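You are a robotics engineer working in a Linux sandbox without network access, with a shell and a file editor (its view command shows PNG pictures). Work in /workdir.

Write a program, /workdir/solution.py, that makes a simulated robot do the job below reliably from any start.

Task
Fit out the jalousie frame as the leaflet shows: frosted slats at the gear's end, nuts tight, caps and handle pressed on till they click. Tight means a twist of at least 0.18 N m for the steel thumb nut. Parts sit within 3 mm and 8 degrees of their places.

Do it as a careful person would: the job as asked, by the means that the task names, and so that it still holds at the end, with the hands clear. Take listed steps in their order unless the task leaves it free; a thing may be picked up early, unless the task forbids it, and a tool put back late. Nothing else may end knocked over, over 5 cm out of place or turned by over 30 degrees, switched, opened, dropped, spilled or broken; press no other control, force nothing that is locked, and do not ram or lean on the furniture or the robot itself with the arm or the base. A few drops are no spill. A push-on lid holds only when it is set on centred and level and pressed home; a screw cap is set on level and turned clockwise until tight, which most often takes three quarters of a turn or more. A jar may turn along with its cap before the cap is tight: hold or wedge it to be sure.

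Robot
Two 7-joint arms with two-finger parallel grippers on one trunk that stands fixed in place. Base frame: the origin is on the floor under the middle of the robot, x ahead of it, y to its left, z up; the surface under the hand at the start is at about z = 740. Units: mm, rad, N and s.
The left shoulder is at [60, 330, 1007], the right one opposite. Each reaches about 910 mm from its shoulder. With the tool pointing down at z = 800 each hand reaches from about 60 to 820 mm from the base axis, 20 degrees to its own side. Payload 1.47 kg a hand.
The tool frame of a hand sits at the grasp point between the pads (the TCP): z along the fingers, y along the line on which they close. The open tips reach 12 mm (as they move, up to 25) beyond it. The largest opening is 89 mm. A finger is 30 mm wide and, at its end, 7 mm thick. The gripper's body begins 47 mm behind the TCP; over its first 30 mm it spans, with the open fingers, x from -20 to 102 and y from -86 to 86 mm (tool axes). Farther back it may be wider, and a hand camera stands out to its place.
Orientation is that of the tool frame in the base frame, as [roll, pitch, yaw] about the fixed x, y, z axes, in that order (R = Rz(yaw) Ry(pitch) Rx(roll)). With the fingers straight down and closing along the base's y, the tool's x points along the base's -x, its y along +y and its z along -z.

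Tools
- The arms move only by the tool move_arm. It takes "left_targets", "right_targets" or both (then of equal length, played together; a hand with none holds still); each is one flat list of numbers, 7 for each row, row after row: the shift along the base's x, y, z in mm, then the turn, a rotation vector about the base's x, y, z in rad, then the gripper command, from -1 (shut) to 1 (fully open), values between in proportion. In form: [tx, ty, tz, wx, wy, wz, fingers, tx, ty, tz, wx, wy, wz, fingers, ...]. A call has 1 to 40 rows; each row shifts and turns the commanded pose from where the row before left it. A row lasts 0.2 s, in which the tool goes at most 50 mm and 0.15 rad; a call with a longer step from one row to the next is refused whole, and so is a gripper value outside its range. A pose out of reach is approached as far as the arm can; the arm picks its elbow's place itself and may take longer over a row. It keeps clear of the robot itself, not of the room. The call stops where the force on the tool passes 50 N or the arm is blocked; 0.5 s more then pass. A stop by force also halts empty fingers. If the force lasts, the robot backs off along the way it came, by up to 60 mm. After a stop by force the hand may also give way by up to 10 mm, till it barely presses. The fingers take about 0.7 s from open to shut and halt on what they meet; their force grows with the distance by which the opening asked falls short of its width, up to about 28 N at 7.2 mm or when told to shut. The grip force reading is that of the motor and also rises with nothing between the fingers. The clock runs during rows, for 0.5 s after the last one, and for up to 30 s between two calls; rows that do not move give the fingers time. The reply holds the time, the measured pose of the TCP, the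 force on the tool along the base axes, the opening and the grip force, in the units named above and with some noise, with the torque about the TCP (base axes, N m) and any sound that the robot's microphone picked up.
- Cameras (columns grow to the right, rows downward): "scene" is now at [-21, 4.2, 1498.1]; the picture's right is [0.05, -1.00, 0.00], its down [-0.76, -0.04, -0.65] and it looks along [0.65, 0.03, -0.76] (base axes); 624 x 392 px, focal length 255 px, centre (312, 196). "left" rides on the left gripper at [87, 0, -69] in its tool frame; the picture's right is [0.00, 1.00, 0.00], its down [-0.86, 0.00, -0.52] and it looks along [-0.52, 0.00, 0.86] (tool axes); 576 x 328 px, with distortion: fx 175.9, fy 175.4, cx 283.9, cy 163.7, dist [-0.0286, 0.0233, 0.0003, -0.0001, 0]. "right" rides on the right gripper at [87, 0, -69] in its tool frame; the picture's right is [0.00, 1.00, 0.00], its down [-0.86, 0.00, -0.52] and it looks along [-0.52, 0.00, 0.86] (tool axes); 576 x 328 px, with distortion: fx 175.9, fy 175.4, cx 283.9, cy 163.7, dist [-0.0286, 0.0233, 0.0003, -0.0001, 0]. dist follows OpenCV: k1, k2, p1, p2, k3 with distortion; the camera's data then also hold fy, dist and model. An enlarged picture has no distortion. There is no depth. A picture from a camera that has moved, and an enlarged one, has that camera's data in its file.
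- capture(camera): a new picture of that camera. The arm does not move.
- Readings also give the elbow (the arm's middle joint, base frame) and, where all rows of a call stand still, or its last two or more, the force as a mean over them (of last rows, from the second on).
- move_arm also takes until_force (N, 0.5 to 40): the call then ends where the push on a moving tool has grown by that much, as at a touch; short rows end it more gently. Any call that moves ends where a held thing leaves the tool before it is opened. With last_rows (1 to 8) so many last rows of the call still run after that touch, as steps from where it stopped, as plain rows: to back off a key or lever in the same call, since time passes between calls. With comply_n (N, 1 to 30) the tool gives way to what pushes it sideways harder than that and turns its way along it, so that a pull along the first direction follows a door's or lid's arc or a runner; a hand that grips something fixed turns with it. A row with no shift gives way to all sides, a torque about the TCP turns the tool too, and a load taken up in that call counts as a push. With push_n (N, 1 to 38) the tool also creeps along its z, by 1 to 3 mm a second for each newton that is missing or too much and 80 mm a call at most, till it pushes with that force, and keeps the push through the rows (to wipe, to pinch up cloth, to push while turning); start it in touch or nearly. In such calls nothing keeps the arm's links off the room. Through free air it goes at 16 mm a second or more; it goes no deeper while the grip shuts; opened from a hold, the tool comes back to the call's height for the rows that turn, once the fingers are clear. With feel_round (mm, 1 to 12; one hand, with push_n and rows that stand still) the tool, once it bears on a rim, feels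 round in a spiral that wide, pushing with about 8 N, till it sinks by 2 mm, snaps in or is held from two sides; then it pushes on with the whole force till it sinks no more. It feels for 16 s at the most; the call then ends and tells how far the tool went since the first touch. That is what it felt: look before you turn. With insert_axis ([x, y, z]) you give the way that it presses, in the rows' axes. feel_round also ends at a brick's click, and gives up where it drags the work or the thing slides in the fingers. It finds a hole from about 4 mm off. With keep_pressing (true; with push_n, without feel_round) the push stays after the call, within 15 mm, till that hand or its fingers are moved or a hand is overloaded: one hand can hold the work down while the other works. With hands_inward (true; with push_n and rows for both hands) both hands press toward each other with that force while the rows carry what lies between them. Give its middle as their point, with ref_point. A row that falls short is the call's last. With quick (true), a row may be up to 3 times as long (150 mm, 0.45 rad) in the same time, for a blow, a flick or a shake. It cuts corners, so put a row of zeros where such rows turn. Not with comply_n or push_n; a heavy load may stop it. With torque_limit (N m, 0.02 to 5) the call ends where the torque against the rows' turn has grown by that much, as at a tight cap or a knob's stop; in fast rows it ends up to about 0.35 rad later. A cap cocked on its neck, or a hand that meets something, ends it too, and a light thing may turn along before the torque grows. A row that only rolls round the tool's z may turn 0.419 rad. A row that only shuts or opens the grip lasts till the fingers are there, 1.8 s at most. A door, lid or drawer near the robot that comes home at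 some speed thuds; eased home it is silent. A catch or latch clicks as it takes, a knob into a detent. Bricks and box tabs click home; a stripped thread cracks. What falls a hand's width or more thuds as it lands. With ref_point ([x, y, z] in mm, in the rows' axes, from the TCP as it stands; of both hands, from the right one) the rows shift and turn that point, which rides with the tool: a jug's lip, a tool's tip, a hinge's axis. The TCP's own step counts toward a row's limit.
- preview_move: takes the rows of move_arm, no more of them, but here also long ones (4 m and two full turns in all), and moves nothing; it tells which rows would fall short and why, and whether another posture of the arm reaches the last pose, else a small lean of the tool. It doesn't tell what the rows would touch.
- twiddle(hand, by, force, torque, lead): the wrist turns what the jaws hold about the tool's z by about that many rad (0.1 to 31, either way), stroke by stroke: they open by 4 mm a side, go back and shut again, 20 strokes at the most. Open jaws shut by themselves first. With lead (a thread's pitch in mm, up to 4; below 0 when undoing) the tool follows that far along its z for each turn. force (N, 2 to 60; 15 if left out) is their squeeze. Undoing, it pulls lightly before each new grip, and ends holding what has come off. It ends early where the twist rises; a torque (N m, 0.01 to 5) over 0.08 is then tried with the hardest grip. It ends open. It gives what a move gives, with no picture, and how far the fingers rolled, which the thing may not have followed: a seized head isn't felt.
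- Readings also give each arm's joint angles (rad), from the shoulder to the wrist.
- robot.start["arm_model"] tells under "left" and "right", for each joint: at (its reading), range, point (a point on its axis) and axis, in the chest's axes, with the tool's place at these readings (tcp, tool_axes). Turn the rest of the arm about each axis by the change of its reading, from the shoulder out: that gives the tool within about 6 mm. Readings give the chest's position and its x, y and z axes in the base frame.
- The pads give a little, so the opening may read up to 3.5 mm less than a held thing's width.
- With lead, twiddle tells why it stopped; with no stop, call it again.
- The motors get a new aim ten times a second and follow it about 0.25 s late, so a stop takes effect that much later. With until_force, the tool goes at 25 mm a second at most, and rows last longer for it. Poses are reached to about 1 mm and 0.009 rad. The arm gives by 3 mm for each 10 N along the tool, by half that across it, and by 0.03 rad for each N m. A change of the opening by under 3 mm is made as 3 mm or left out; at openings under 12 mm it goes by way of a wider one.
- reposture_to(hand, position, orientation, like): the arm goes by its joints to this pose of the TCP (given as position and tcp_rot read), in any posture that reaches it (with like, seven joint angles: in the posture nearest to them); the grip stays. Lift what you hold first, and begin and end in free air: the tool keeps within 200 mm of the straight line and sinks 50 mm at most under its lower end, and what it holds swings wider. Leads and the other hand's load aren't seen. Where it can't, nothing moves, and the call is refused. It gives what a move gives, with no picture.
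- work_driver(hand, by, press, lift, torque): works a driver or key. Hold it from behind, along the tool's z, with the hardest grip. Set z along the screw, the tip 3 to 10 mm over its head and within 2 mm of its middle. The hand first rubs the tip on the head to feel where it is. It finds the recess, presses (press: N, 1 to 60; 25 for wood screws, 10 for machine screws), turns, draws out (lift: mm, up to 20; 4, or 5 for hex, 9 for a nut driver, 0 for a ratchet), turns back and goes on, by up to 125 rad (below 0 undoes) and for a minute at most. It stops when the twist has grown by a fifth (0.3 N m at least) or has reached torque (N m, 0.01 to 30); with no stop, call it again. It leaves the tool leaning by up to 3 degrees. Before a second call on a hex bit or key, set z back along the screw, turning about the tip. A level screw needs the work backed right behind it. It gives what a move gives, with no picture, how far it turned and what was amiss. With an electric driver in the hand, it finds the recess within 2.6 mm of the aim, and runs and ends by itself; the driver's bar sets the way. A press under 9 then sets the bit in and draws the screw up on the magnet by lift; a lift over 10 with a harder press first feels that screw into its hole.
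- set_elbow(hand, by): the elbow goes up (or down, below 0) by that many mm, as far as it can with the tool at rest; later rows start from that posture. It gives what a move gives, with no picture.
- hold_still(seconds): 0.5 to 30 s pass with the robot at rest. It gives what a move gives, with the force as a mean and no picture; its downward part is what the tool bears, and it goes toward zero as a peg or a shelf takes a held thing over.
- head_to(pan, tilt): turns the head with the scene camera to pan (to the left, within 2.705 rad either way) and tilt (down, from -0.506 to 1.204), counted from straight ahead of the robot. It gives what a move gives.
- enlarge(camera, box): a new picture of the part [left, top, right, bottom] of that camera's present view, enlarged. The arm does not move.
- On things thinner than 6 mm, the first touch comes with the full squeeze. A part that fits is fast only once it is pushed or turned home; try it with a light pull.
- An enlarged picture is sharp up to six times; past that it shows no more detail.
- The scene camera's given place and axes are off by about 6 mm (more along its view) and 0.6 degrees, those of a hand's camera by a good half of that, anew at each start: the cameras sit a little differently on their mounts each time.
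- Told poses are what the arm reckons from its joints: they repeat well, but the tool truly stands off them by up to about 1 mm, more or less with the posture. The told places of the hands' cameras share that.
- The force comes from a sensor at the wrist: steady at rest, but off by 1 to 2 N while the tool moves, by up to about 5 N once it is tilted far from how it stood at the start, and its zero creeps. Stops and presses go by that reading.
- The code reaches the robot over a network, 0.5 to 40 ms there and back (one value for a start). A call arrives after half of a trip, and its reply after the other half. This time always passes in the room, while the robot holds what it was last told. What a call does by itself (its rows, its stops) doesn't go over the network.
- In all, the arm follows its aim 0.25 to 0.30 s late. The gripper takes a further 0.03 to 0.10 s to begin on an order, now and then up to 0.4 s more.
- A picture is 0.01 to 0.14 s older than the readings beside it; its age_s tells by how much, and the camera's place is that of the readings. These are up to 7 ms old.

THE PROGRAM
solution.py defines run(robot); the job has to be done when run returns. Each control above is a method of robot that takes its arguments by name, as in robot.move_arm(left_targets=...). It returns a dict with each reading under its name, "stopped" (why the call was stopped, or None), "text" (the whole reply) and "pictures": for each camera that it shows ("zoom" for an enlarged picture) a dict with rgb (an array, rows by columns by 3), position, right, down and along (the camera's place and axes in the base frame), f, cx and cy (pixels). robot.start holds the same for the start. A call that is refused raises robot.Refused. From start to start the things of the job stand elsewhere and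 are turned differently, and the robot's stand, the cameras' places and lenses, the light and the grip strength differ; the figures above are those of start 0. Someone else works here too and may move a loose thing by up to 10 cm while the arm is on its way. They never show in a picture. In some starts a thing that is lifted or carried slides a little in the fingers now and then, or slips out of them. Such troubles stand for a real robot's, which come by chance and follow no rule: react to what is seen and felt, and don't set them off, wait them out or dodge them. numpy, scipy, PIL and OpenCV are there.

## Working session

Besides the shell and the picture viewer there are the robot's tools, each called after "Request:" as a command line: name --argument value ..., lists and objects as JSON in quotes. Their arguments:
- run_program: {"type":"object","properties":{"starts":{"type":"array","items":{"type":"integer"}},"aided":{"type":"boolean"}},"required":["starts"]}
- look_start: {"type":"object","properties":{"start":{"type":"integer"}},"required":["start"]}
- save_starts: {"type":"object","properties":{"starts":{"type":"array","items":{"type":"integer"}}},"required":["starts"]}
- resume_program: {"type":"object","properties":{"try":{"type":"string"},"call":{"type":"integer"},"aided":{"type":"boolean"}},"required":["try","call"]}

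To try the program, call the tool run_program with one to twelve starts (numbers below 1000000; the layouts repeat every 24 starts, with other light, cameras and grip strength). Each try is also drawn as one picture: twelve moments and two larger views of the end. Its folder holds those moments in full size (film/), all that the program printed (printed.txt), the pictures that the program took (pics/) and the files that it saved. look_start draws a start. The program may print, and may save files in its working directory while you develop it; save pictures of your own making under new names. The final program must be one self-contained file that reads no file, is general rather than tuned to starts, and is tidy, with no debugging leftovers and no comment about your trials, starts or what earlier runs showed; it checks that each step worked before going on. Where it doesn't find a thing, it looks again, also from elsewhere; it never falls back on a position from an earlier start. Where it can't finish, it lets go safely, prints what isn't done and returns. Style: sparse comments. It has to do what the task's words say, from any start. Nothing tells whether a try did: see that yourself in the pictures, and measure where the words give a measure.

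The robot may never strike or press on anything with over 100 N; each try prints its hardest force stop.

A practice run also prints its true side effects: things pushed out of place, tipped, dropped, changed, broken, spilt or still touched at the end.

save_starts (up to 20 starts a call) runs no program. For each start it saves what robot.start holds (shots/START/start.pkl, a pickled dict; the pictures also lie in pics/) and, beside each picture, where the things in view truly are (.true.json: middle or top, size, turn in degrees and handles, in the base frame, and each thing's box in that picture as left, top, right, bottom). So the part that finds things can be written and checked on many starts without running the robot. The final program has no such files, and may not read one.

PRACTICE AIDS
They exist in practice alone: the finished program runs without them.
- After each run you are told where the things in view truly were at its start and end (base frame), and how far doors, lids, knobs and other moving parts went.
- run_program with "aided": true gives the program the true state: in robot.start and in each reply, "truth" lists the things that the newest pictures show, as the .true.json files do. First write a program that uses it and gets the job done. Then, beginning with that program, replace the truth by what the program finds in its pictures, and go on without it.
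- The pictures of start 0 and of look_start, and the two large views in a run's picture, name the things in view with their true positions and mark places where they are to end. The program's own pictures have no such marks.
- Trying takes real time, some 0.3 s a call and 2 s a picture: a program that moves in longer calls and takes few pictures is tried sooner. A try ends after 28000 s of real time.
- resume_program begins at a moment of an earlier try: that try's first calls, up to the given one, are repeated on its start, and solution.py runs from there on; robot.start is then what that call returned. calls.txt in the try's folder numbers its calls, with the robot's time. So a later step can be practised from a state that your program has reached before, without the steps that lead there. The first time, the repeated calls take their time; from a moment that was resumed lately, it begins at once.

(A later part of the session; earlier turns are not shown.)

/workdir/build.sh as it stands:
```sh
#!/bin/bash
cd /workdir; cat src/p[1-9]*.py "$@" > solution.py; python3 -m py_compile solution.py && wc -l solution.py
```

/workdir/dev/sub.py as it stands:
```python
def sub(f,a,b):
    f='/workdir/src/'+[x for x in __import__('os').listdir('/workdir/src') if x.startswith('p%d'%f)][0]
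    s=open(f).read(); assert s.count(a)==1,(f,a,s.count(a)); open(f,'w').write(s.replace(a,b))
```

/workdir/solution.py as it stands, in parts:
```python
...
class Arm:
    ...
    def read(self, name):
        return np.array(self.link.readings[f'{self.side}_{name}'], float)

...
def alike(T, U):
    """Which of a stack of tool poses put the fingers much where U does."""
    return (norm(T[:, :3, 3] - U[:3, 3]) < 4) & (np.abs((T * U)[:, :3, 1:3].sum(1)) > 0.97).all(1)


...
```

```bash
cd /workdir && cat src/p6*.py
```

```text
# The job

# Heights over the table: of a part's middle when it is home, and of the top of what takes it.
SEATS = {'slat': 51.3, 'bar': 44.5, 'cap': 58, 'spindle': 36, 'housing': 33.5, 'nut': 41.3, 'handle': 65}
MOUTHS = {'slat': 72, 'bar': 62, 'cap': 62, 'spindle': 20, 'housing': 64, 'nut': 40, 'handle': 64}
LYING = {'cap': 90, 'nut': 76, 'spindle': 90, 'handle': 112}
# The tilts and rolls at which an overturned part, once let go, falls the better way.
TOPPLING = {'cap': [(105, 0), (115, 0), (122, 0)], 'nut': [(95, 0), (105, 0), (115, 0)], 'handle': [(125, 0), (140, 0)],
            'housing': [(15, 0), (25, 0), (30, 90), (45, 90), (58, 90), (68, 90)], 'bar': [(48, 0), (54, 0)]}
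# Where a slat is passed from hand to hand.
OFFERED = pose([430, 0, 960], turn(-np.pi / 4 * EX) @ turn(-np.pi / 2 * EZ))
CLICKING = ('cap', 'handle')
THREAD, TIGHT, PRESS, HEAVY = 6.0, 0.3, 44, 4.2
PATIENCE = 24


class Seat:
    """A place on the frame, the arm that serves it and the part that is meant for it."""

    def __init__(self, arm, kind, x, y):
        self.arm, self.kind, self.part, self.steps = arm, kind, None, 0
        self.X = pose([x, y, SEATS[kind]], turn((kind == 'handle') * np.pi / 2 * EZ))


class Job(Scene):
    def __init__(self, robot):
        super().__init__(robot)
        self.rack_pulled, (left, right) = False, self.arms
        self.seats = [Seat(left, 'slat', x, 0) for x in ROWS]
        self.seats += [Seat(arm, 'bar', 0, arm.sign * PIN_Y) for arm in (right, left)]
        self.seats += [Seat(arm, 'cap', x, arm.sign * PIN_Y) for arm in (right, left) for x in (90, -90)]
        gear = ('spindle', 0), ('housing', 0), ('nut', STUD_X), ('nut', -STUD_X), ('handle', 0)
        self.seats += [Seat(right, kind, GEAR[0] + x, GEAR[1]) for kind, x in gear]

    def take(self, arm, part, grasp, pick):
        """Grips a part, after a last look from just above."""
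        points, up = self.obstacles(part), upward(pick.T) / upward(pick.T)[2]
        for height in part.top - TABLE - headroom(pick.T, grasp.width) + np.arange(30, 110, 8):
            hover = raised(arm, moved(pick.T, height * (up - EZ)), pick.T[2, 3] + height)
            if gap(hand_shape(round(arm.width)), hover, points) > 5:
                break
        self.travel(arm, hover, pick.q)
        photo, others = arm.photo(part.place, 0.85 * SPANS[part.kind]), self.solids(part)
        X = refine(part.shape, part.X, [photo], [2, 2, 0.2], [0.005, 0.005, 0.03], (3, 2, 1.5, 1, 1), others)
        score = agreement(part.shape, X, [photo], others)
        self.dump('hover', [photo], near=part.X, X=X, kind=part.kind, score=score)
        self.note('hover', round(score, 2), X[:3, 3] - part.place, rotvec(X[:3, :3] @ part.X[:3, :3].T) / DEG)
        if score < 0.58 * part.score * 0.7 ** part.misses and photo.shows(part.points, others).mean() > 0.3:
            raise Trouble(f'the {part.kind} has moved')
        T, part.X = X @ inverse(part.X) @ pick.T, X
        arm.open_to(grasp.width + pick.slack)
        arm.tare = arm.force[2]
        stopped = arm.line(moved(T, (height - 24) * up), 12) or arm.line(T, 3, until_force=4)
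        self.note('descent', stopped, arm.X[:3, 3] - T[:3, 3]) if stopped else None
        if not stopped or norm(arm.X[:3, 3] - T[:3, 3]) < 2.5:
            arm.open_to(0)
            self.note('grip', arm.width, grasp.width, arm.X[:3, 3] - T[:3, 3], arm.force)
            if -5 < arm.width - grasp.width < min(1 + grasp.width / 15, 3) and arm.width > 2.5:
                arm.part, arm.grasp, arm.pick, arm.gripped = part, grasp, pick, min(arm.width, grasp.width)
                arm.hold = moved(inverse(grasp.tool), (T[:3, 3] - arm.X[:3, 3]) @ T[:3, :3] * [1, 0, 1])
                pick.T = arm.X
                return
            arm.open_to(grasp.width + pick.slack)
        part.failed.append(T)
        arm.line(hover, 10)
        raise Trouble(f'the {part.kind} was missed')

    def lift(self, arm):
        part, top = arm.part, arm.aim[2, 3] + 75
        part.fast, part.turned, part.handled = False, 0, part.handled + 1
        stopped = arm.shift((62 if self.inside(part.place) else 32) * upward(arm.aim) if part.slotted else 15 * EZ, 5)
        self.link.call('hold_still', seconds=0.5)
        self.note('load', round(arm.tare - arm.force[2], 1))
        if stopped or arm.tare - arm.force[2] > HEAVY or arm.line(raised(arm, arm.aim, top), 12):
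            raise Trouble(f'the {part.kind} does not come free')
        part.lost = False

    def release(self, arm, slack):
        arm.part.X, arm.part = arm.X @ arm.hold, None
        arm.open_to(arm.grasp.width + slack)
        arm.shift(-22 * arm.aim[:3, 2], 8)
        arm.line(raised(arm, arm.aim, arm.aim[2, 3] + 38), 15)

    def view(self, arm, kind, place):
        """A picture of a part at the hand. A slat shows its face only to the scene camera."""
        return self.overview(place, 420) if kind == 'slat' else arm.photo(place, SPANS[kind])

    def check_hold(self, arm):
        """Sees how the part really lies in the fingers. Returns the picture."""
        part, slat = arm.part, arm.part.kind == 'slat'
        photo = self.view(arm, part.kind, (arm.X @ arm.hold)[:3, 3] - 15 * EZ)
        T, others = arm.X, self.solids(part)
        X = moved(T @ arm.hold, self.frame_error(arm, photo) * slat)
        pads = out_of(X, arm.grasp.middle)
        level = np.c_[np.cross(T[:3, 1], upward(T)), T[:3, 1], upward(T)]
        twists = (0, *np.outer((-1, 1), (0.04, 0.08, 0.12, 0.17, 0.22, 0.28)).ravel()) if slat else (0, -0.15, 0.15)
        slides = list(itertools.product((0,), (0, 4, 9, 15, 21, 27, 33), twists))
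        tried = []
        for along, sag, twist in slides + [(along, 0, 0) for along in (-12, -8, -4, 4, 8, 12)]:
            Q = turn(T[:3, 1] * twist)
            Y = pose(pads + Q @ (X[:3, 3] - pads) + level @ [along, 0, -sag], Q @ X[:3, :3])
            Y = refine(part.shape, Y, [photo], [1, 0.7, 2], [0.015, 0.06, 0.015], (4, 3, 2, 1.5, 1, 1), others, axes=level)
            tried.append((merit(part.kind, Y, [photo], others) - 0.04 * bool(along or sag or twist), Y))
        score, Y = best_first(tried)[0]
        shift, twist = Y[:3, 3] - X[:3, 3], rotvec(Y[:3, :3] @ X[:3, :3].T) @ T[:3, 1]
        self.note('held', round(score, 2), shift, round(twist / DEG, 1), arm.width)
        self.dump('held', [photo], T=T, X=X, Y=Y, kind=part.kind, score=score)
        twist *= abs(twist) > (0.7 if slat else 3) * DEG
        if slat:
            shift = level @ (shift @ level * [abs(shift @ level[:, 0]) > 2.2, 0, abs(shift[2]) > 2.2])
        if score > 0.3:
            arm.hold = inverse(T) @ pose((T @ arm.hold)[:3, 3] + shift, turn(T[:3, 1] * twist) @ X[:3, :3])
        return photo

    def frame_error(self, arm, photo):
        """How far the frame seems to lie from where this arm reckons it."""
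        others = [(part.shape, arm.X @ arm.hold if part is arm.part else part.X) for part in self.parts]
        play = 2 if photo.lens is self.lens else 0.7
        F = refine(FRAME, arm.frame, [photo], [play, play, 0.1], [1e-4, 1e-4, 0.001], (3, 2.5, 2, 1.5, 1, 1), others)
        return (F[:3, 3] - arm.frame[:3, 3]) * [1, 1, 0]

    def insert(self, arm, place):
        """Lowers the held part into its seat by feel."""
        kind, goal = arm.part.kind, place.T @ inverse(arm.grasp.tool)
        up, entry = goal[:3, 2], TABLE + MOUTHS[kind] - lowest(kind, goal)
        hover = raised(arm, place.T, place.T[2, 3] + entry + 22)
        self.travel(arm, hover, place.q)
        for _ in range(3):
            photo = self.check_hold(arm)
            error = self.frame_error(arm, arm.photo(goal[:3, 3], SPANS[kind]) if kind == 'slat' else photo)
            G = moved(goal, error)
            T = G @ inverse(arm.hold)
            left = lambda: ((arm.X @ arm.hold)[:3, 3] - G[:3, 3]) @ up
            enough = entry - 5 if kind in CLICKING else THREAD + 2.5 if kind == 'nut' else 3
            arm.line(moved(T, (entry + 3) * up), 5, wait=1)
            for stage in range(5):
                if stage in (2, 4):
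                    arm.rows([np.zeros(6)] * 2, push_n=8, feel_round=3, insert_axis=(-up).tolist())
                else:
                    arm.shift(-(left() + 4) * up, 2 if left() > 20 else 1.2, until_force=4 if stage == 0 else 8)
                self.note('down', stage, error, (arm.X @ arm.hold)[:3, 3] - G[:3, 3], arm.force, arm.width)
                if left() < enough:
                    return
            arm.shift((entry + 4 - left()) * up, 4)
            arm.line(hover, 6)
        raise Trouble(f'the {kind} does not go in')

    def tighten(self, arm):
        """Runs the held nut down. One that binds early is cocked, and is undone again."""
        nut = arm.part
        for _ in range(4):
            reply = self.link.call('twiddle', hand=arm.side, by=15, force=15, torque=TIGHT, lead=1.0)
            nut.turned += reply['fingers rolled']
            self.note('twiddle', nut.turned, arm.X[:3, 3], reply['stopped'])
            if reply['stopped']:
                break
        if 'torque' in (reply['stopped'] or ''):
            nut.fast = (arm.X @ arm.hold)[2, 3] < TABLE + SEATS['nut'] + THREAD / 2 + 1
            if not nut.fast:
                self.link.call('twiddle', hand=arm.side, by=-min(nut.turned + 4, 31), force=30, lead=-1.0)
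        arm.aim = arm.X

    def poise(self, arm, part, shunned=()):
        """Holds the shut fingertips over a part, not in a pose that has failed. Returns the pose that touches it."""
        top = np.r_[part.place[:2], part.points[norm((part.points - part.place)[:, :2]) < 30, 2].max()]
        leans = [(pointing(yaw * DEG, lean * DEG), min(lean * 1.3, 13))
                 for yaw in range(0, 360, 15) for lean in range(0, 56, 5)]
        T = np.array([pose(top - R @ [-side, 0, tip_reach(0)], R) for R, side in leans])
        costs = 3 * strain(arm, T, 0) + sum(5 * (T[:, :3, 0] @ U[:3, 0] > 0.8) for U in shunned)
        push = Planner(self.obstacles(part)).cheapest(arm, costs, T, 0, (2,))
        if not push:
            raise Trouble(f'there is no way to reach the {part.kind}')
        arm.open_to(0)
        self.travel(arm, raised(arm, push.T, push.T[2, 3] + 32), push.q)
        arm.line(moved(push.T, 8 * EZ), 12, wait=3)
        self.note('press', push.T[:3, 2], push.T[:3, 0], arm.stretch(push.T))
        return push.T

    def press(self, arm, part, shunned):
        T = self.poise(arm, part, shunned)
        part.fast = arm.bear_down(PRESS, T[2, 3] - 9)
        arm.line(moved(T, 12 * EZ), 5)
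        arm.line(raised(arm, arm.aim, arm.aim[2, 3] + 40), 20)
        arm.open_to(50)
        return T

    def nudge(self, arm, part):
        """Drags a part that can't be gripped toward free room, with the fingertips on its top."""
        points = self.obstacles(part)
        points, inward = points[points[:, 2] > lowest(part.kind, part.X) + 2], unit(arm.shoulder - part.place)
        room = lambda way: sum(min(gap(part.shape, moved(part.X, d * way), points), d) for d in (6, 12, 20, 30))
        way = max(around(EZ, 16), key=lambda way: room(way) + 4 * way @ inward)
        self.poise(arm, part)
        arm.shift(-20 * EZ, 1, until_force=4)
        start = arm.X[:3, 3]
        arm.shift(30 * way, 2, until_force=12)
        self.note('nudge', way, arm.X[:3, 3] - start, arm.force)
        part.X, part.handled = moved(part.X, 0.7 * (arm.X[:3, 3] - start)), part.handled + 1
        arm.line(raised(arm, arm.aim, arm.aim[2, 3] + 60), 10)

    def inspect(self, arm, part, G):
        """Sees where a part is that should be at G."""
        if norm(arm.X[:3, 3] - G[:3, 3]) < 170:
            photo, others = self.view(arm, part.kind, G[:3, 3]), self.solids(part)
            error, play = self.frame_error(arm, photo), [0.15, 0.15 + (part.kind == 'slat'), 2]
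            fits = [refine(part.shape, moved(G, error + rise * EZ), [photo], play, [0.01, 0.01, 0.03], (2, 1.5, 1, 1),
                           others) for rise in (0, 3, 6, 10)]
            score, X = best_first([(merit(part.kind, X, [photo], others), moved(X, -error)) for X in fits])[0]
            self.dump('check', [photo], G=G, X=X, kind=part.kind, score=score)
            self.note('check', round(score, 2), X[:3, 3] - G[:3, 3], rotvec(X[:3, :3] @ G[:3, :3].T) / DEG)
            if score > SURE and abs(X[2, 3] - G[2, 3]) < (4 if part.kind in CLICKING and not part.fast else 2.2):
                part.X = X
                return
        self.examine(arm, part)

    def secure(self, arm, part, G):
        """Checks a part at its seat and presses it on if it is to click. Tells whether it is home."""
        pressed = []
        while True:
            self.inspect(arm, part, G)
            aside, rise, twist = part.off(G)
            if aside > 2.9 or rise > 7 or twist > 6 * DEG:
                return False
            if part.kind not in CLICKING or part.fast or len(pressed) == 3:
                return rise < 2.8 and (part.fast or part.kind not in CLICKING + ('nut',))
            pressed.append(self.press(arm, part, pressed))

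    def set_down(self, arm, place):
        goal = place.T @ inverse(arm.grasp.tool)
        self.travel(arm, raised(arm, place.T, place.T[2, 3] + 40), place.q)
        self.check_hold(arm)
        T = goal @ inverse(arm.hold)
        arm.line(moved(T, 6 * EZ), 10, wait=1)
        arm.line(moved(T, -5 * EZ), 1, until_force=2.5)
        self.note('set down', arm.X[:3, 3] - T[:3, 3])
        self.release(arm, place.slack)

    def patch(self, part, arms):
        """A free spot on the table within easy reach of the arms."""
        points, room = self.obstacles(part)[:, :2], 150 if part.kind in LONG else 100
        spots = [out_of(self.frame, np.array([x, y, 0]))[:2]
                 for x in range(-300, 0, 20) for y in range(-560, 400, 20) if x < -180 or abs(y) > 200]
        effort = lambda p: max(abs(norm(p - arm.shoulder[:2]) - 520) + abs(p[1] - arm.shoulder[1]) / 4 for arm in arms)
        return max(spots, key=lambda p: min(norm(points - p).min(), room) - effort(p) / 5)

    def rests(self, planner, part, mover, fitter, goals):
        """Lists of goals (cost, pose) on the table from which the fitter can go on, the best list first."""
        kind, patch = part.kind, self.patch(part, self.arms if part.kind == 'slat' else (mover, fitter))

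        def turned(tilt, roll=0):
            span = 360 if tilt % 180 else 1 if kind in ROUND else 180
            return [(0, laid(kind, patch, turn(yaw * DEG * EZ) @ tilted(tilt, roll), TABLE)) for yaw in range(0, span, 30)]

        def onward(poses, goals, steepest):
            plans = [(planner.plan(fitter, Part(kind, X), goals, steepest), X) for _, X in poses]
            return [(found[0], X) for found, X in plans if found]

        if goals and kind != 'slat':
            if kind != 'spindle' or part.tilt < 0.3:
                yield turned(0) if kind in ROUND else onward(turned(0), goals, STEEPEST[kind])
            if kind == 'nut':
                yield onward(turned(LYING[kind]), turned(0), 180)
            elif kind in LYING:
                yield onward(turned(LYING[kind]), goals, STEEPEST[kind])
            if kind in TOPPLING and part.tilt > (0.7 if kind in STEADY else 2.4):
                yield [(rank, X) for rank, way in enumerate(TOPPLING[kind]) for _, X in turned(*way)]
        if not part.slotted and (not goals or norm(patch - part.place[:2]) > 60):
            yield turned(*min(RESTING[kind][kind == 'slat':], key=lambda rest: abs(rest[0] * DEG - part.tilt)))

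    def choose(self, part, fitter, mover, goals):
        """An arm, its plan that takes the part to a goal or else nearer to that, and whether it does the first."""
        planner = Planner(self.obstacles(part))
        found = goals and mover is fitter and planner.plan(fitter, part, goals, STEEPEST[part.kind])
        if found:
            return fitter, found, True
        # One of the skews lines a lying part up with the frame.
        heading = np.arctan2(*(part.X[:3, 2] @ self.frame[:3, :3])[1::-1]) / DEG
        choices = [(0,)] + [np.arange(-30, 46, 15) - heading % 15] * (part.kind not in LONG)
        for arm in (mover, self.other(mover)):
            for rests in filter(None, self.rests(planner, part, arm, fitter, goals)):
                for skews in choices:
                    found = planner.plan(arm, part, rests, skews=skews)
                    if found:
                        return arm, found, False
        return mover, None, False

    def pull_rack(self, arm, slats):
        """Draws the rack a little nearer by its nearest slat."""
        slat = min(slats, key=lambda part: norm(part.place - arm.shoulder))
        self.examine(arm, slat)
        found = Planner(self.obstacles(slat)).plan(arm, slat, [(0, slat.X)], 20)
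        if self.rack_pulled or not found:
            raise Trouble('a slat is out of reach')
        self.take(arm, slat, *found[1:3])
        self.rack_pulled, before = True, arm.X[:3, 3]
        arm.shift(38 * slat.X[:3, 0] * np.sign(into(slat.X, arm.shoulder)[0]), 2, until_force=25)
        shift = (arm.X[:3, 3] - before) * [0.9, 0.9, 0]
        self.note('pulled', shift, arm.force)
        self.fixtures['rack'] = RACK, moved(self.fixtures['rack'][1], shift)
        for part in slats:
            part.X = moved(part.X, shift)
        self.release(arm, found[2].slack)

    def offer(self, slat, goals):
        """Has the right hand hold a fallen slat up by its edges. Returns the left hand's plan for it, or None."""
        found = Planner(self.obstacles(slat)).plan(self.right, slat, [(0, OFFERED)])
        if found:
            _, grasp, pick, place = found
            self.note('offer', grasp.middle, grasp.width, pick.T[:3, 2], place.T[:3, 0])
            self.park(self.left)
            self.take(self.right, slat, grasp, pick)
            self.lift(self.right)
            self.travel(self.right, place.T, place.q)
            X = self.right.X @ self.right.hold
            slat.X = X @ pose(R=turn(np.pi * EX * (X[2, 2] < 0)))
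            self.waiting = [(shape, moved(Y, margin * EX)) for shape, Y in self.right.bulk() for margin in (-20, 20)]
            found = Planner(self.obstacles(slat)).plan(self.left, slat, goals, STEEPEST['slat'])
            if not found:
                raise Trouble('the slat cannot be handed over')
        return found

    def advance(self, arm, part, goals):
        """Takes a part to its seat, or else lays it ready for that. With no goals it is only cleared away."""
        kind, mover = part.kind, self.nearer(part, arm)
        self.examine(mover, part)
        mover, found, final = self.choose(part, arm, mover, goals)
        offered = kind == 'slat' and goals and not final and not part.slotted and self.offer(part, goals)
        if offered:
            found, final, mover = offered, True, arm
        if not found:
            return self.make_room(mover, part, goals)
        cost, grasp, pick, place = found
        self.note('plan', kind, mover.side, 'final' if final else 'stage', 'cost %.1f leans %.0f/%.0f w %d slack %d/%d' % (cost, angle(pick.T[:3, 2], -EZ) / DEG, angle(place.T[:3, 2], -EZ) / DEG, grasp.width, pick.slack, place.slack), into(grasp.tool, grasp.middle), grasp.middle, place.T[:3, 3], place.T[:3, 2])
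        if not offered:
            self.park(self.other(mover))
        self.take(mover, part, grasp, pick)
        if not final:
            self.lift(mover)
            return self.set_down(mover, place)
        aside, rise, _ = part.off(goals[0][1])
        if offered:
            self.waiting = []
            self.release(self.right, 10)
            self.park(self.right)
            self.insert(arm, place)
        # A light pull tells whether a part on its seat has already taken hold.
        elif aside < 3 and kind in CLICKING + ('nut',) and not part.fast and arm.shift(4 * EZ, 0.5, until_force=4):
            part.fast = kind in CLICKING
        else:
            self.lift(arm)
            clicks = self.link.clicks
            self.insert(arm, place)
            part.fast = kind in CLICKING and self.link.clicks > clicks
        if kind == 'nut':
            self.tighten(arm)
        self.release(arm, place.slack)

    def take_out(self, slat):
        """Puts a slat from the frame back into the rack, to be fitted anew."""
        rack = self.fixtures['rack'][1]
        photo = self.look(self.left, rack[:3, 3], (-30, 0, 280), 450)
        rack = refine(RACK, rack, [photo], [4, 4, 0.1], [1e-3, 1e-3, 0.03], (6, 4, 3, 2, 1.5), [(p.shape, p.X) for p in self.parts])
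        self.note('take out', rack[:3, 3] - self.fixtures['rack'][1][:3, 3], agreement(RACK, rack, [photo]))
        self.fixtures['rack'], self.rack_pulled, slat.fitted = (RACK, rack), True, False
        self.advance(self.left, slat, [(0, rack @ pose(place)) for kind, _, place in STORES if kind == 'slat'])

    def make_room(self, arm, part, goals):
        """Does something about a part that can't be gripped as it lies."""
        apart = lambda other: gap(other.shape, other.X, part.points, 90)
        loose = [p for p in self.parts if not p.fitted and p.slotted == part.slotted]
        crowd = [p for p in loose if p is not part and apart(p) < 90]
        walls = [p for p in self.parts if p.slotted and self.inside(p.place) and apart(p) < 75]
        if part.slotted:
            self.pull_rack(arm, loose)
        elif walls and 'rack' in self.fixtures and self.inside(part.place, 122) and part.place[2] < TABLE + 25:
            part.misses = 0
            self.take_out(min(walls, key=lambda p: apart(p) + p.place[0] / 2))
        elif crowd and goals and not part.lost:
            self.advance(arm, min(crowd, key=apart), None)
        else:
            self.nudge(arm, part)

    def recover(self):
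        """Frees the hands after a mishap. What is still held goes back to where it was taken."""
        self.waiting = []
        for arm in self.arms:
            arm.aim, arm.gripped, part = arm.X, 0, arm.part
            if part:
                if arm.width > 2.5 and free_room(arm, arm.joints, self.obstacles(part)) > 8:
                    with contextlib.suppress(Trouble):
                        self.travel(arm, raised(arm, arm.pick.T, arm.pick.T[2, 3] + 65), arm.pick.q)
                        arm.line(moved(arm.pick.T, 50 * EZ), 5)
                    arm.shift((TABLE - lowest(part.kind, arm.X @ arm.hold) - 3) * EZ, 2, until_force=4)
                fell, carried = arm.width < 2.5, norm(arm.X[:3, 3] - arm.pick.T[:3, 3]) > 30
                self.release(arm, 8)
                if fell:
                    part.X = laid(part.kind, part.place, part.X[:3, :3], self.heights(part.points).max())
                if fell and carried:
                    self.dropped.add(part.kind)
                    if part.kind in LONG:
                        self.lose(part)

    def fetch(self, kind, frosted, G):
        """The loose part to use for the seat G."""
        for _ in range(2):
            if self.lacks(kind):
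                self.search()
            loose = [p for p in self.parts if p.kind == kind and p.frosted == frosted and not p.fitted]
            if loose:
                return min(loose, key=lambda p: norm(p.place - G[:3, 3]) + 300 * p.tilt + 999 * (p.score < SURE))
            self.doubts.clear()
            self.parts = [p for p in self.parts if p.fitted or p.kind != kind]
        raise Trouble(f'the {kind} is nowhere to be seen')

    def work_on(self, seat):
        """Takes one step toward filling a seat."""
        arm, kind, G = seat.arm, seat.kind, seat.arm.frame @ seat.X
        goals = [(0, G)]
        if kind == 'slat':
            # At the edge of reach a slat may go in leaning.
            mouth = moved(G, (TABLE + MOUTHS[kind] - 6 - G[2, 3]) * EZ)
            goals += [(3 + a, mouth @ pose(R=turn(-a * DEG * EY)) @ pose([0, 0, 27.5])) for a in (2, 4, 6, 8)]
        if seat.part not in self.parts:
            seat.part = self.fetch(kind, kind == 'slat' and seat.X[0, 3] < 0, G)
        part = seat.part
        strays = [p for p in self.parts if p is not part and not p.fitted and not p.slotted and p.misses < 3
                  and (gap(FINE[kind], G, p.points) < 10 or self.inside(p.place))]
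        busy = (strays + [part])[0]
        try:
            if strays:
                self.advance(self.right, busy, None)
            elif part.off(G)[0] < 15 and self.secure(arm, part, G):
                part.X, part.fitted = G, True
            else:
                self.advance(arm, part, goals)
        except Trouble as trouble:
            print(f'Trying again: {trouble}.')
            busy.misses += 1
            self.recover()
            if busy.misses % 2 == 0 or busy not in self.parts:
                self.search()

    def open_seats(self):
        return [seat for seat in self.seats if not (seat.part and seat.part.fitted)]


def run(robot):
    job = Job(robot)
    try:
        job.get_bearings()
        job.search()
        while job.open_seats():
            seat = job.open_seats()[0]
            job.note('=====', seat.arm.side, seat.kind, *seat.X[:2, 3]) if not seat.steps else None
            seat.steps += 1
            if seat.steps > PATIENCE:
                raise Trouble(f'the {seat.kind} could not be fitted')
            job.work_on(seat)
        print('The jalousie is fitted out.')
    except Trouble as trouble:
        print(f'Stopped: {trouble}. Not done: {", ".join(seat.kind for seat in job.open_seats())}.')
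    with contextlib.suppress(Trouble):
        job.recover()
    for arm in job.arms:
        with contextlib.suppress(Trouble):
            job.park(arm)
```

```bash
cd /workdir && cat src/p4*.py src/p3*.py
```

```text
# Planning

class Part:
    def __init__(self, kind, X, score=1.0, frosted=False):
        self.kind, self.shape, self.X, self.score, self.frosted = kind, FINE[kind], X, score, frosted
        self.fitted = self.fast = self.lost = False
        self.turned = self.misses = self.handled = 0
        self.failed = []

    @property
    def place(self):
        return self.X[:3, 3]

    @property
    def points(self):
        return out_of(self.X, self.shape.cloud())

    @property
    def top(self):
        return self.points[:, 2].max()

    @property
    def tilt(self):
        return angle(self.X[:3, 2], EZ)

    @property
    def slotted(self):
        return self.kind == 'slat' and self.tilt < 7 * DEG

    @property
    def bulky(self):
        return self.kind in LONG and not self.lost

    def off(self, G):
        """How far the part is from G: sideways, upward and in attitude."""
        twist = angle(self.X[:3, 2], G[:3, 2])
        if self.kind not in ROUND:
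            twist = max(twist, np.arccos(min(abs(self.X[:3, 0] @ G[:3, 0]), 1)))
        return norm((self.place - G[:3, 3])[:2]), self.place[2] - G[2, 3], twist


def gap(shape, X, points, limit=40.0):
    """The least distance from a shape to the points, up to a limit."""
    lo, hi = shape.bounds()
    P = into(X, points)
    P = P[((P > lo - limit) & (P < hi + limit)).all(1)]
    return min(limit, shape.distance(P).min()) if len(P) else limit


@functools.lru_cache(None)
def hand_corners(width):
    return np.array([c for box in hand_shape(width).boxes for c in itertools.product(*zip(*box))])


def headroom(T, width):
    return (T[..., 2, :3] @ hand_corners(width).T).min(-1) + T[..., 2, 3] - TABLE


def arm_gap(arm, q, points):
    """The least distance from wrist and forearm to the points and the table."""
    T, pivots, _ = arm.forward(q)
    balls = np.vstack([np.linspace(pivots[3], pivots[5], 6), T[:3, 3] - np.outer([205, 255], T[:3, 2])])
    points = points[points[:, 2] > balls[:, 2].min() - 110]
    return min([balls[:, 2].min() - TABLE] + [norm(points - ball).min() for ball in balls if len(points)]) - 62


# Where the pads hold a part: middle, closing axis, width, depths behind the tips, cost.
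GRIPS = {
    'slat': [((0, y, z), EX, 5, (depth,), abs(y) / 60 + cost) for y in range(-90, 91, 30)
             for z, depth, cost in ((20, 20, 0), (26, 14, 1.5))]
            + [((0, y, 0), EZ, 75, (1.5,), abs(abs(y) - 40) / 20) for y in range(-80, 81, 40)],
    'bar': [((x, 0, 1), EY, 18, (4,), abs(x) / 40) for x in (0, -60, 60)]
           + [((x, -4, 0), EZ, 9, (4,), abs(x) / 40) for x in (0, -60, 60)],
    'cap': [((0, 0, 1), EX, 15, (6, 4), 0), ((0, 0, 4), EX, 15, (4,), 0.8), ((0, 0, 0), EZ, 18, (4,), 3)],
    'spindle': [((0, 0, -2), EX, 18, (6, 4), 0), ((0, 0, 16), EX, 8, (7, 4), 1.5), ((0, 0, 0), EZ, 56, (3,), 4)],
    'housing': [((0, 0, 6), turn(yaw * DEG * EZ)[0], 34, (8, 5), 0) for yaw in range(0, 180, 15)],
    'nut': [((0, 0, 11), EX, 25, (4, 7), 0), ((0, 0, -6), EX, 15, (5,), 2), ((0, 0, 0), EZ, 32, (5,), 3)],
    'handle': [((0, 0, -2), EY, 16, (5,), 0), ((0, 0, 8.5), EX, 48, (4, 2.5), 0.3), ((0, 0, -9), EX, 16, (4,), 2),
               ((0, 0, 0), EZ, 32, (4,), 3), ((0, -2.7, 0), -tilted(112)[1], 33, (4,), 3)],
}
STEEPEST = {'slat': 55, 'bar': 30, 'cap': 75, 'spindle': 75, 'housing': 35, 'nut': 1, 'handle': 75}
USABLE_REACH = 641.0


class Grasp:
    """A way to hold a kind of part: tool is the tool's pose in the part's frame."""

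    def __init__(self, tool, middle, width, cost):
        self.tool, self.middle, self.width, self.cost = tool, middle, width, cost
        self.lean = angle(tool[:3, 2], -EZ)


class Move:
    """The tool at T with joint angles q, the fingers opening by slack."""

    def __init__(self, cost, T, q, slack):
        self.cost, self.T, self.q, self.slack = cost, T, q, slack


@functools.lru_cache(None)
def grasps(kind):
    found = []
    for middle, axis, width, depths, cost in GRIPS[kind]:
        middle, by_ends = np.array(middle, float), axis[2] > 0
        spots = [(side, depth, 0.3 * rank + (side / 10) ** 2) for rank, depth in enumerate(depths)
                 for side in (0, -7, 7)] + [(side, depths[-1], abs(side) - 8.5) for side in (-12.5, -11, 11, 12.5)]
        leans = range(-175, 181, 5) if kind not in LONG and np.abs(axis[:2]).min() < 0.01 else range(-60, 61, 5)
        for c, lean in itertools.product((axis, -axis)[:1 + by_ends], (0,) if by_ends and kind in ROUND else leans):
            z = turn(c * lean * DEG) @ (np.cross(axis, LENGTHWISE.get(kind, EX)) if by_ends else -EZ)
            R = np.c_[np.cross(c, z), c, z]
            for side, depth, price in spots:
                tool = pose(middle - R @ [side, 0, tip_reach(width) - depth], R)
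                if gap(hand_shape(width + 6), tool, FINE[kind].cloud(), 3) > 1.5:
                    found.append(Grasp(tool, middle, width, cost + price))
    return found


def spun(X, kind):
    """The poses in which a part looks the same as at X."""
    if kind in ROUND and abs(X[2, 2]) < 0.99:
        X = X @ pose(R=turn(np.arctan2(-X[2, 0], X[2, 1]) * EZ))
    return [X @ pose(R=turn(yaw * DEG * EZ)) for yaw in range(0, 360, 15 if kind in ROUND else 180)]


def gripped_poses(part, skews):
    """(cost, pose) that a part may take as the pads close: a slat rocks in its slot, and a skew grip turns a part."""
    if part.slotted:
        pivot = pose(out_of(part.X, -22 * EZ), swing(part.X[:3, 2], EZ) @ part.X[:3, :3])
        rocks = (0, -3, 3) + (-6, 6) * (part.misses < 2)
        return [(a * a / 5, pivot @ pose(R=turn(a * DEG * EY)) @ pose(22 * EZ)) for a in rocks]
    return [(abs(a) / 4, pose(part.place, turn(a * DEG * EZ) @ part.X[:3, :3])) for a in skews]


def upward(T):
    """The steepest way up that runs along the pads."""
    return unit(EZ - T[2, 1] * T[:3, 1])


def strain(arm, T, width, slant=0.45):
    """What reach and tilt cost for a stack of tool poses. Slant limits the slope of the closing axis."""
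    stretch = arm.stretch(T)
    cost = (np.maximum(stretch - 610, 0) / 25) ** 2 + (np.arccos(np.clip(-T[:, 2, 2], -1, 1)) / 0.9) ** 2
    possible = (stretch < USABLE_REACH) & (headroom(T, width) > 0.4) & (np.abs(T[:, 2, 1]) < slant)
    return np.where(possible, cost + 6 * np.abs(T[:, 2, 1]), np.inf)


def alike(T, U):
    """Which of a stack of tool poses put the fingers much where U does."""
    return (norm(T[:, :3, 3] - U[:3, 3]) < 4) & (np.abs((T * U)[:, :3, 1:3].sum(1)) > 0.97).all(1)


def posture(arm, T, points):
    """Joint angles that hold the tool at T clear of everything, or None."""
    q = arm.solve(T)
    if q is not None and arm.slack(q) > 0.12 and q[3] < 2.9 and abs(q[2]) < 0.9 and arm_gap(arm, q, points) > 8:
        return q


class Planner:
    """Chooses grasps among the given obstacle points."""

    def __init__(self, points):
        self.points, self.rated = points, {}

    def rate(self, arm, T, width, slacks, own):
        key = (arm.side, width, slacks, *np.round(T[:3].ravel() * 50))
        if key not in self.rated:
            near = self.points[norm(self.points - T[:3, 3]) < 230]
            room = lambda w: min(gap(hand_shape(w), T, near, 8), 2.5 * headroom(T, w))
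            cramped = lambda room: np.inf if room < 1 else (8 - room) ** 2 / 20
            shut = room(width)
            swept = None if own is None else np.vstack([own - rise * upward(T) for rise in (0, 10, 20)])
            costs = [(cramped(min(shut, room(width + s))) + 6 / s + s / 60, s) for s in slacks
                     if shut > 1 and width + s < 89 and (own is None or gap(hand_shape(width + s), T, swept, 3) > 1.5)]
            cost, slack = min(costs + [(np.inf, 0)])
            q = posture(arm, T, self.points) if cost < np.inf else None
            cost += np.inf if q is None else (q[6] / 3) ** 2 + (max(q[3] - 2.6, 0) / 0.3) ** 2 + q[2] ** 2
            self.rated[key] = cost, q, slack
        return self.rated[key]

    def cheapest(self, arm, costs, T, width, slacks, budget=60.0, own=None):
        """The best Move to one of the tool poses T, or None."""
        best = None
        for i in np.argsort(costs):
            if costs[i] + 0.9 >= budget:
                break
            more, q, slack = self.rate(arm, T[i], width, slacks, own)
            if costs[i] + more < budget:
                budget = costs[i] + more
                best = Move(budget, T[i], q, slack)
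        return best

    def plan(self, arm, part, goals, steepest=180, skews=(0,)):
        """The best (cost, grasp, pick, place) that takes the part to one of the goals (cost, pose), or None."""
        kind, own, slant = part.kind, part.points, 0.72 if part.kind in LONG else 0.45
        extras, starts = map(np.array, zip(*[(c, X) for c, S in gripped_poses(part, skews) for X in spun(S, kind)]))
        prices, ends = map(np.array, zip(*[(c, X) for c, G in goals for X in spun(G, kind)]))
        options = []
        for g in (g for g in grasps(kind) if g.lean < steepest * DEG + 1e-3):
            A = starts @ g.tool
            a = extras + strain(arm, A, g.width, slant) + 8 * sum(alike(A, U) for U in part.failed)
            if a.min() < np.inf:
                b = prices + strain(arm, ends @ g.tool, g.width, slant)
                options.append((g.cost + a.min() + b.min(), g, a, A, b))
        best, bound, patience = None, 60.0, 60
        for floor, g, a, A, b in sorted(options, key=lambda o: o[0]):
            patience -= best is not None
            if floor + 2 > bound or not patience:
                break
            pick = self.cheapest(arm, a, A, g.width, (26, 18, 12, 7), bound - g.cost - b.min() - 0.7, own)
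            place = pick and self.cheapest(arm, b, ends @ g.tool, g.width, (11, 6), bound - g.cost - pick.cost)
            if place:
                bound = g.cost + pick.cost + place.cost
                best = bound, g, pick, place
        return best


def raised(arm, T, z):
    """T lifted to height z at least, and drawn in as far as the reach asks."""
    limit = max(arm.stretch(T), 625)
    U = moved(T, max(z - T[2, 3], 0) * EZ)
    while arm.stretch(U) > limit + 0.01:
        U = moved(U, 3 * unit((arm.shoulder - U[:3, 3] + 247 * U[:3, 2]) * [1, 1, 0]))
    return U


def free_room(arm, q, points):
    """The least distance from the arm and its load to anything."""
    T, width = arm.forward(q)[0], round(arm.width)
    room = min(gap(hand_shape(width), T, points), headroom(T, width), arm_gap(arm, q, points))
    if arm.part:
        X = T @ arm.hold
        room = min(room, gap(arm.part.shape, X, points), lowest(arm.part.kind, X) - TABLE)
    return room


def passable(arm, q0, q1, points):
    count = int(np.abs(q1 - q0).max() / 0.07) + 3
    return all(free_room(arm, q, points) > 22 for q in np.linspace(q0, q1, count))


# Arms

LENS_AT, LENS_ALONG = np.array([87.0, 0, -69]), np.array([-0.516, 0, 0.857])
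FULL_REACH = 649.0


class Arm:
    def __init__(self, link, side):
        self.link, self.side, self.sign = link, side, 1 if side == 'left' else -1
        start = link.robot.start
        model, chest = start['arm_model'][side], pose(start['chest position'], np.array(start['chest axes']).T)
        self.rest, self.limits = np.array(model['at']), np.array(model['range'])
        self.pivots = out_of(chest, np.array(model['point']))
        self.axes = unit(np.array(model['axis']) @ chest[:3, :3].T)
        self.tool = chest @ pose(model['tcp'], Rotation.from_matrix(np.array(model['tool_axes']).T).as_matrix())
        self.shoulder = self.pivots[0]
        camera, self.optics = camera_of(start['pictures'][side])
        self.mount, self.lens = inverse(self.X) @ camera, Lens()
        self.aim, self.order = self.X, 1.0
        self.home = pose([300, self.sign * 560, 1080], pointing(self.sign * 0.7))
        self.frame = self.part = self.grasp = self.pick = self.hold = self.gripped = self.tare = None

    def read(self, name):
        return np.array(self.link.readings[f'{self.side}_{name}'], float)

    @property
    def X(self):
        return pose(self.read('position'), Rotation.from_euler('xyz', self.read('tcp_rot')).as_matrix())

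    @property
    def width(self):
        return float(self.read('gripper_width'))

    @property
    def force(self):
        return self.read('ft_force')

    @property
    def joints(self):
        return self.read('joint angles')

    def forward(self, q):
        """The tool's pose and the joints' pivots and axes."""
        R, t, pivots, axes = np.eye(3), np.zeros(3), [], []
        for pivot, axis, change in zip(self.pivots, self.axes, q - self.rest):
            pivots.append(R @ pivot + t)
            axes.append(R @ axis)
            Q = turn(axis * change)
            t, R = t + R @ (pivot - Q @ pivot), R @ Q
        return pose(t, R) @ self.tool, np.array(pivots), np.array(axes)

    def stretch(self, X):
        """The distance from shoulder to wrist that this tool pose needs."""
        w = X[..., :3, 3] - 247 * X[..., :3, 2] - self.shoulder
        along = (w * X[..., :3, 2]).sum(-1)
        return np.hypot(np.sqrt(np.abs((w * w).sum(-1) - along ** 2)) - 76, along)

    def solve(self, X, q=None):
        """Joint angles for a tool pose, elbow up, or None."""
        if self.stretch(X) > FULL_REACH - 1:
            return None
        if q is None:
            w = X[:3, 3] - 247 * X[:3, 2] - self.shoulder
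            bend = 2 * np.arccos(max(self.stretch(X), 200) / (FULL_REACH + 10))
            lift = np.arctan2(norm(w[:2]), w[2]) - bend / 2
            lean = np.arctan2(X[:2, 2] @ unit(w[:2]), -X[2, 2])
            q = np.array([np.arctan2(w[1], w[0]) * np.sign(self.axes[0][2]), lift, 0, bend, 0,
                          np.pi - lift - bend - lean, 0])
            Y, _, axes = self.forward(q)
            x = swing(X[:3, 2], Y[:3, 2]) @ X[:3, 0]
            q[6] = np.arctan2(np.cross(Y[:3, 0], x) @ axes[6], Y[:3, 0] @ x)
        q = np.array(q)
        for _ in range(50):
            Y, pivots, axes = self.forward(q)
            error = np.r_[(X[:3, 3] - Y[:3, 3]) / 300, rotvec(X[:3, :3] @ Y[:3, :3].T)]
            J = np.c_[np.cross(axes, Y[:3, 3] - pivots) / 300, axes].T
            pseudo = J.T @ np.linalg.inv(J @ J.T + 2e-5 * np.eye(6))
            ease = -q * [0, 0, 0.3, 0, 0.1, 0, 0]
            step = pseudo @ error + ease - pseudo @ (J @ ease)
            q += step * min(1, 0.4 / np.abs(step).max())
            if np.abs(error).max() < 3e-4 and np.abs(step).max() < 0.01:
                break
        q[6] = (q[6] + np.pi) % (2 * np.pi) - np.pi
        return q if np.abs(error).max() < 2e-3 and self.slack(q) > 0.03 and q[3] > 0.4 else None

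    def slack(self, q):
        return min((q - self.limits[:, 0]).min(), (self.limits[:, 1] - q).min())

    def bulk(self):
        """(shape, pose) of the hand and the links."""
        solids, ends = [(hand_shape(round(self.width)), self.X)], self.forward(self.joints)[1][[1, 3, 5]]
        for a, b in zip(ends, [*ends[1:], out_of(self.X, -200 * EZ)]):
            link = Shape(10)
            link.rod(0, 0, -50, norm(b - a) + 50, 65, rims=())
            solids.append((link, pose(a, swing(EZ, b - a + 1e-3 * EX))))
        return solids

    def check_grip(self):
        if self.part and self.width < self.gripped - 2.5:
            raise Trouble(f'the {self.part.kind} has slipped')

    def rows(self, rows, **options):
        """Plays rows of (shift, turn) and returns why they were stopped, if they were."""
        for first in range(0, len(rows), 40):
            part = rows[first:first + 40]
            flat = [float(x) for row in part for x in (*row, self.order)]
            stopped = self.link.call('move_arm', **{self.side + '_targets': flat}, **options)['stopped']
            for row in part:
                self.aim = pose(self.aim[:3, 3] + row[:3], turn(row[3:]) @ self.aim[:3, :3])
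            miss = self.X[:3, 3] - self.aim[:3, 3]
            if stopped or set(options) - {'until_force'} or norm(miss) > 8 + 1.5 * norm(self.force):
                self.aim = self.X
            elif norm(miss) < 1.5:
                self.aim = moved(self.aim, 0.25 * miss)
            self.check_grip()
            if stopped:
                return stopped

    def line(self, X, step=30.0, wait=0, **options):
        shift, twist = X[:3, 3] - self.aim[:3, 3], rotvec(X[:3, :3] @ self.aim[:3, :3].T)
        count = int(max(norm(shift) / step, norm(twist) / 0.12)) + 1
        return self.rows([np.r_[shift, twist] / count] * count + [np.zeros(6)] * wait, **options)

    def shift(self, by, step=30.0, **options):
        return self.line(moved(self.aim, by), step, **options)

    def open_to(self, width):
        self.order = float(np.clip(width / 44.5 - 1, -1, 1))
        self.rows([np.zeros(6)] * 3)

    def bear_down(self, force, lowest_z):
        """Touches down and pushes ever harder until it clicks, giving way to what pushes sideways."""
        clicks, zero = self.link.clicks, self.force
        self.shift((lowest_z - self.aim[2, 3]) * EZ, 1.5, until_force=3)
        for _ in range(24):
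            load = self.force - zero
            if self.link.clicks > clicks or load[2] > force - 1 or self.X[2, 3] < lowest_z + 1:
                break
            step = np.r_[0.25 * load[:2], -0.3 * min(10, force + 2 - load[2]), 0, 0, 0]
            if self.rows([step / 2] * 2 + [np.zeros(6)] * 2):
                break
        self.link.note('   push', _, self.X[:3, 3] - self.aim[:3, 3], round(self.X[2, 3] - lowest_z, 1), load)
        self.line(self.X, 5)
        return self.link.clicks > clicks

    def jump(self, X, q, halvings=2):
        """Goes to X by the joints, in shorter legs if the whole way is refused."""
        angles = Rotation.from_matrix(X[:3, :3]).as_euler('xyz')
        try:
            reply = self.link.call('reposture_to', hand=self.side, position=X[:3, 3].tolist(),
                                   orientation=angles.tolist(), like=q.tolist())
        except Trouble:
            if not halvings:
                raise
            half = (self.joints + q) / 2
            return self.jump(self.forward(half)[0], half, halvings - 1) or self.jump(X, q, halvings - 1)
        self.aim = self.X if reply['stopped'] else X
        self.check_grip()
        return reply['stopped']

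    def photo(self, target, span):
        """An enlarged picture of a point, about span mm wide."""
        picture = self.link.enlarge(self.side, self.optics, into(self.X @ self.mount, target), span)
        return Photo(picture, self.lens, [(hand_outline(round(self.width)), self.X)])


def camera_of(picture):
    """A camera's pose, and its focal length, centre and size."""
    return (pose(picture['position'], np.c_[picture['right'], picture['down'], picture['along']]),
            (picture['f'], np.array([picture['cx'], picture['cy']]), np.array(picture['rgb'].shape[1::-1])))


def hand_outline(width):
    """The part of the hand that its own camera sees."""
    s = Shape(10)
    s.boxes = hand_shape(width).boxes[:9]
    return s


class Link:
    """The robot, its newest readings and what it has heard."""

    def __init__(self, robot):
        self.robot, self.readings, self.clicks, self.still = robot, dict(robot.start), 0, False

    def call(self, name, **arguments):
        try:
            reply = getattr(self.robot, name)(**arguments)
        except self.robot.Refused as refusal:
            raise Trouble(f'{name} was refused: {refusal}')
        self.readings.update(reply)
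        heard = ' '.join(line for line in reply['text'].splitlines() if line.startswith('heard'))
        self.clicks += heard.count('snap') + heard.count('click')
        self.still = name in ('hold_still', 'enlarge')
        return reply

    def enlarge(self, camera, optics, q, span):
        """A picture about span mm wide round the point q, which is given in the camera's axes."""
        f, centre, size = optics
        half = size / np.clip(size[0] * q[2] / f / span, 1, 6) / 2
        middle = np.clip(centre + f * q[:2] / max(q[2], 1), half, size - half)
        if not self.still:
            self.call('hold_still', seconds=0.5)
        box = [int(round(x)) for x in np.r_[middle - half, middle + half]]
        return self.call('enlarge', camera=camera, box=box)['pictures']['zoom']
```

```bash
cd /workdir && cat > /tmp/e1.py <<'E'
from sub import sub
sub(4, "8 * sum(alike(A, U) for U in part.failed)", "8 * sum(alike(A, U) for U in part.failed) ** 3")
E
PYTHONPATH=dev python3 /tmp/e1.py && ./build.sh dev/h_log.py && python3 -c "import ast;ast.parse(open('solution.py').read())" && wc -l solution.py && grep -c h_drop solution.py
```

```text
2056 solution.py
2056 solution.py
0
```

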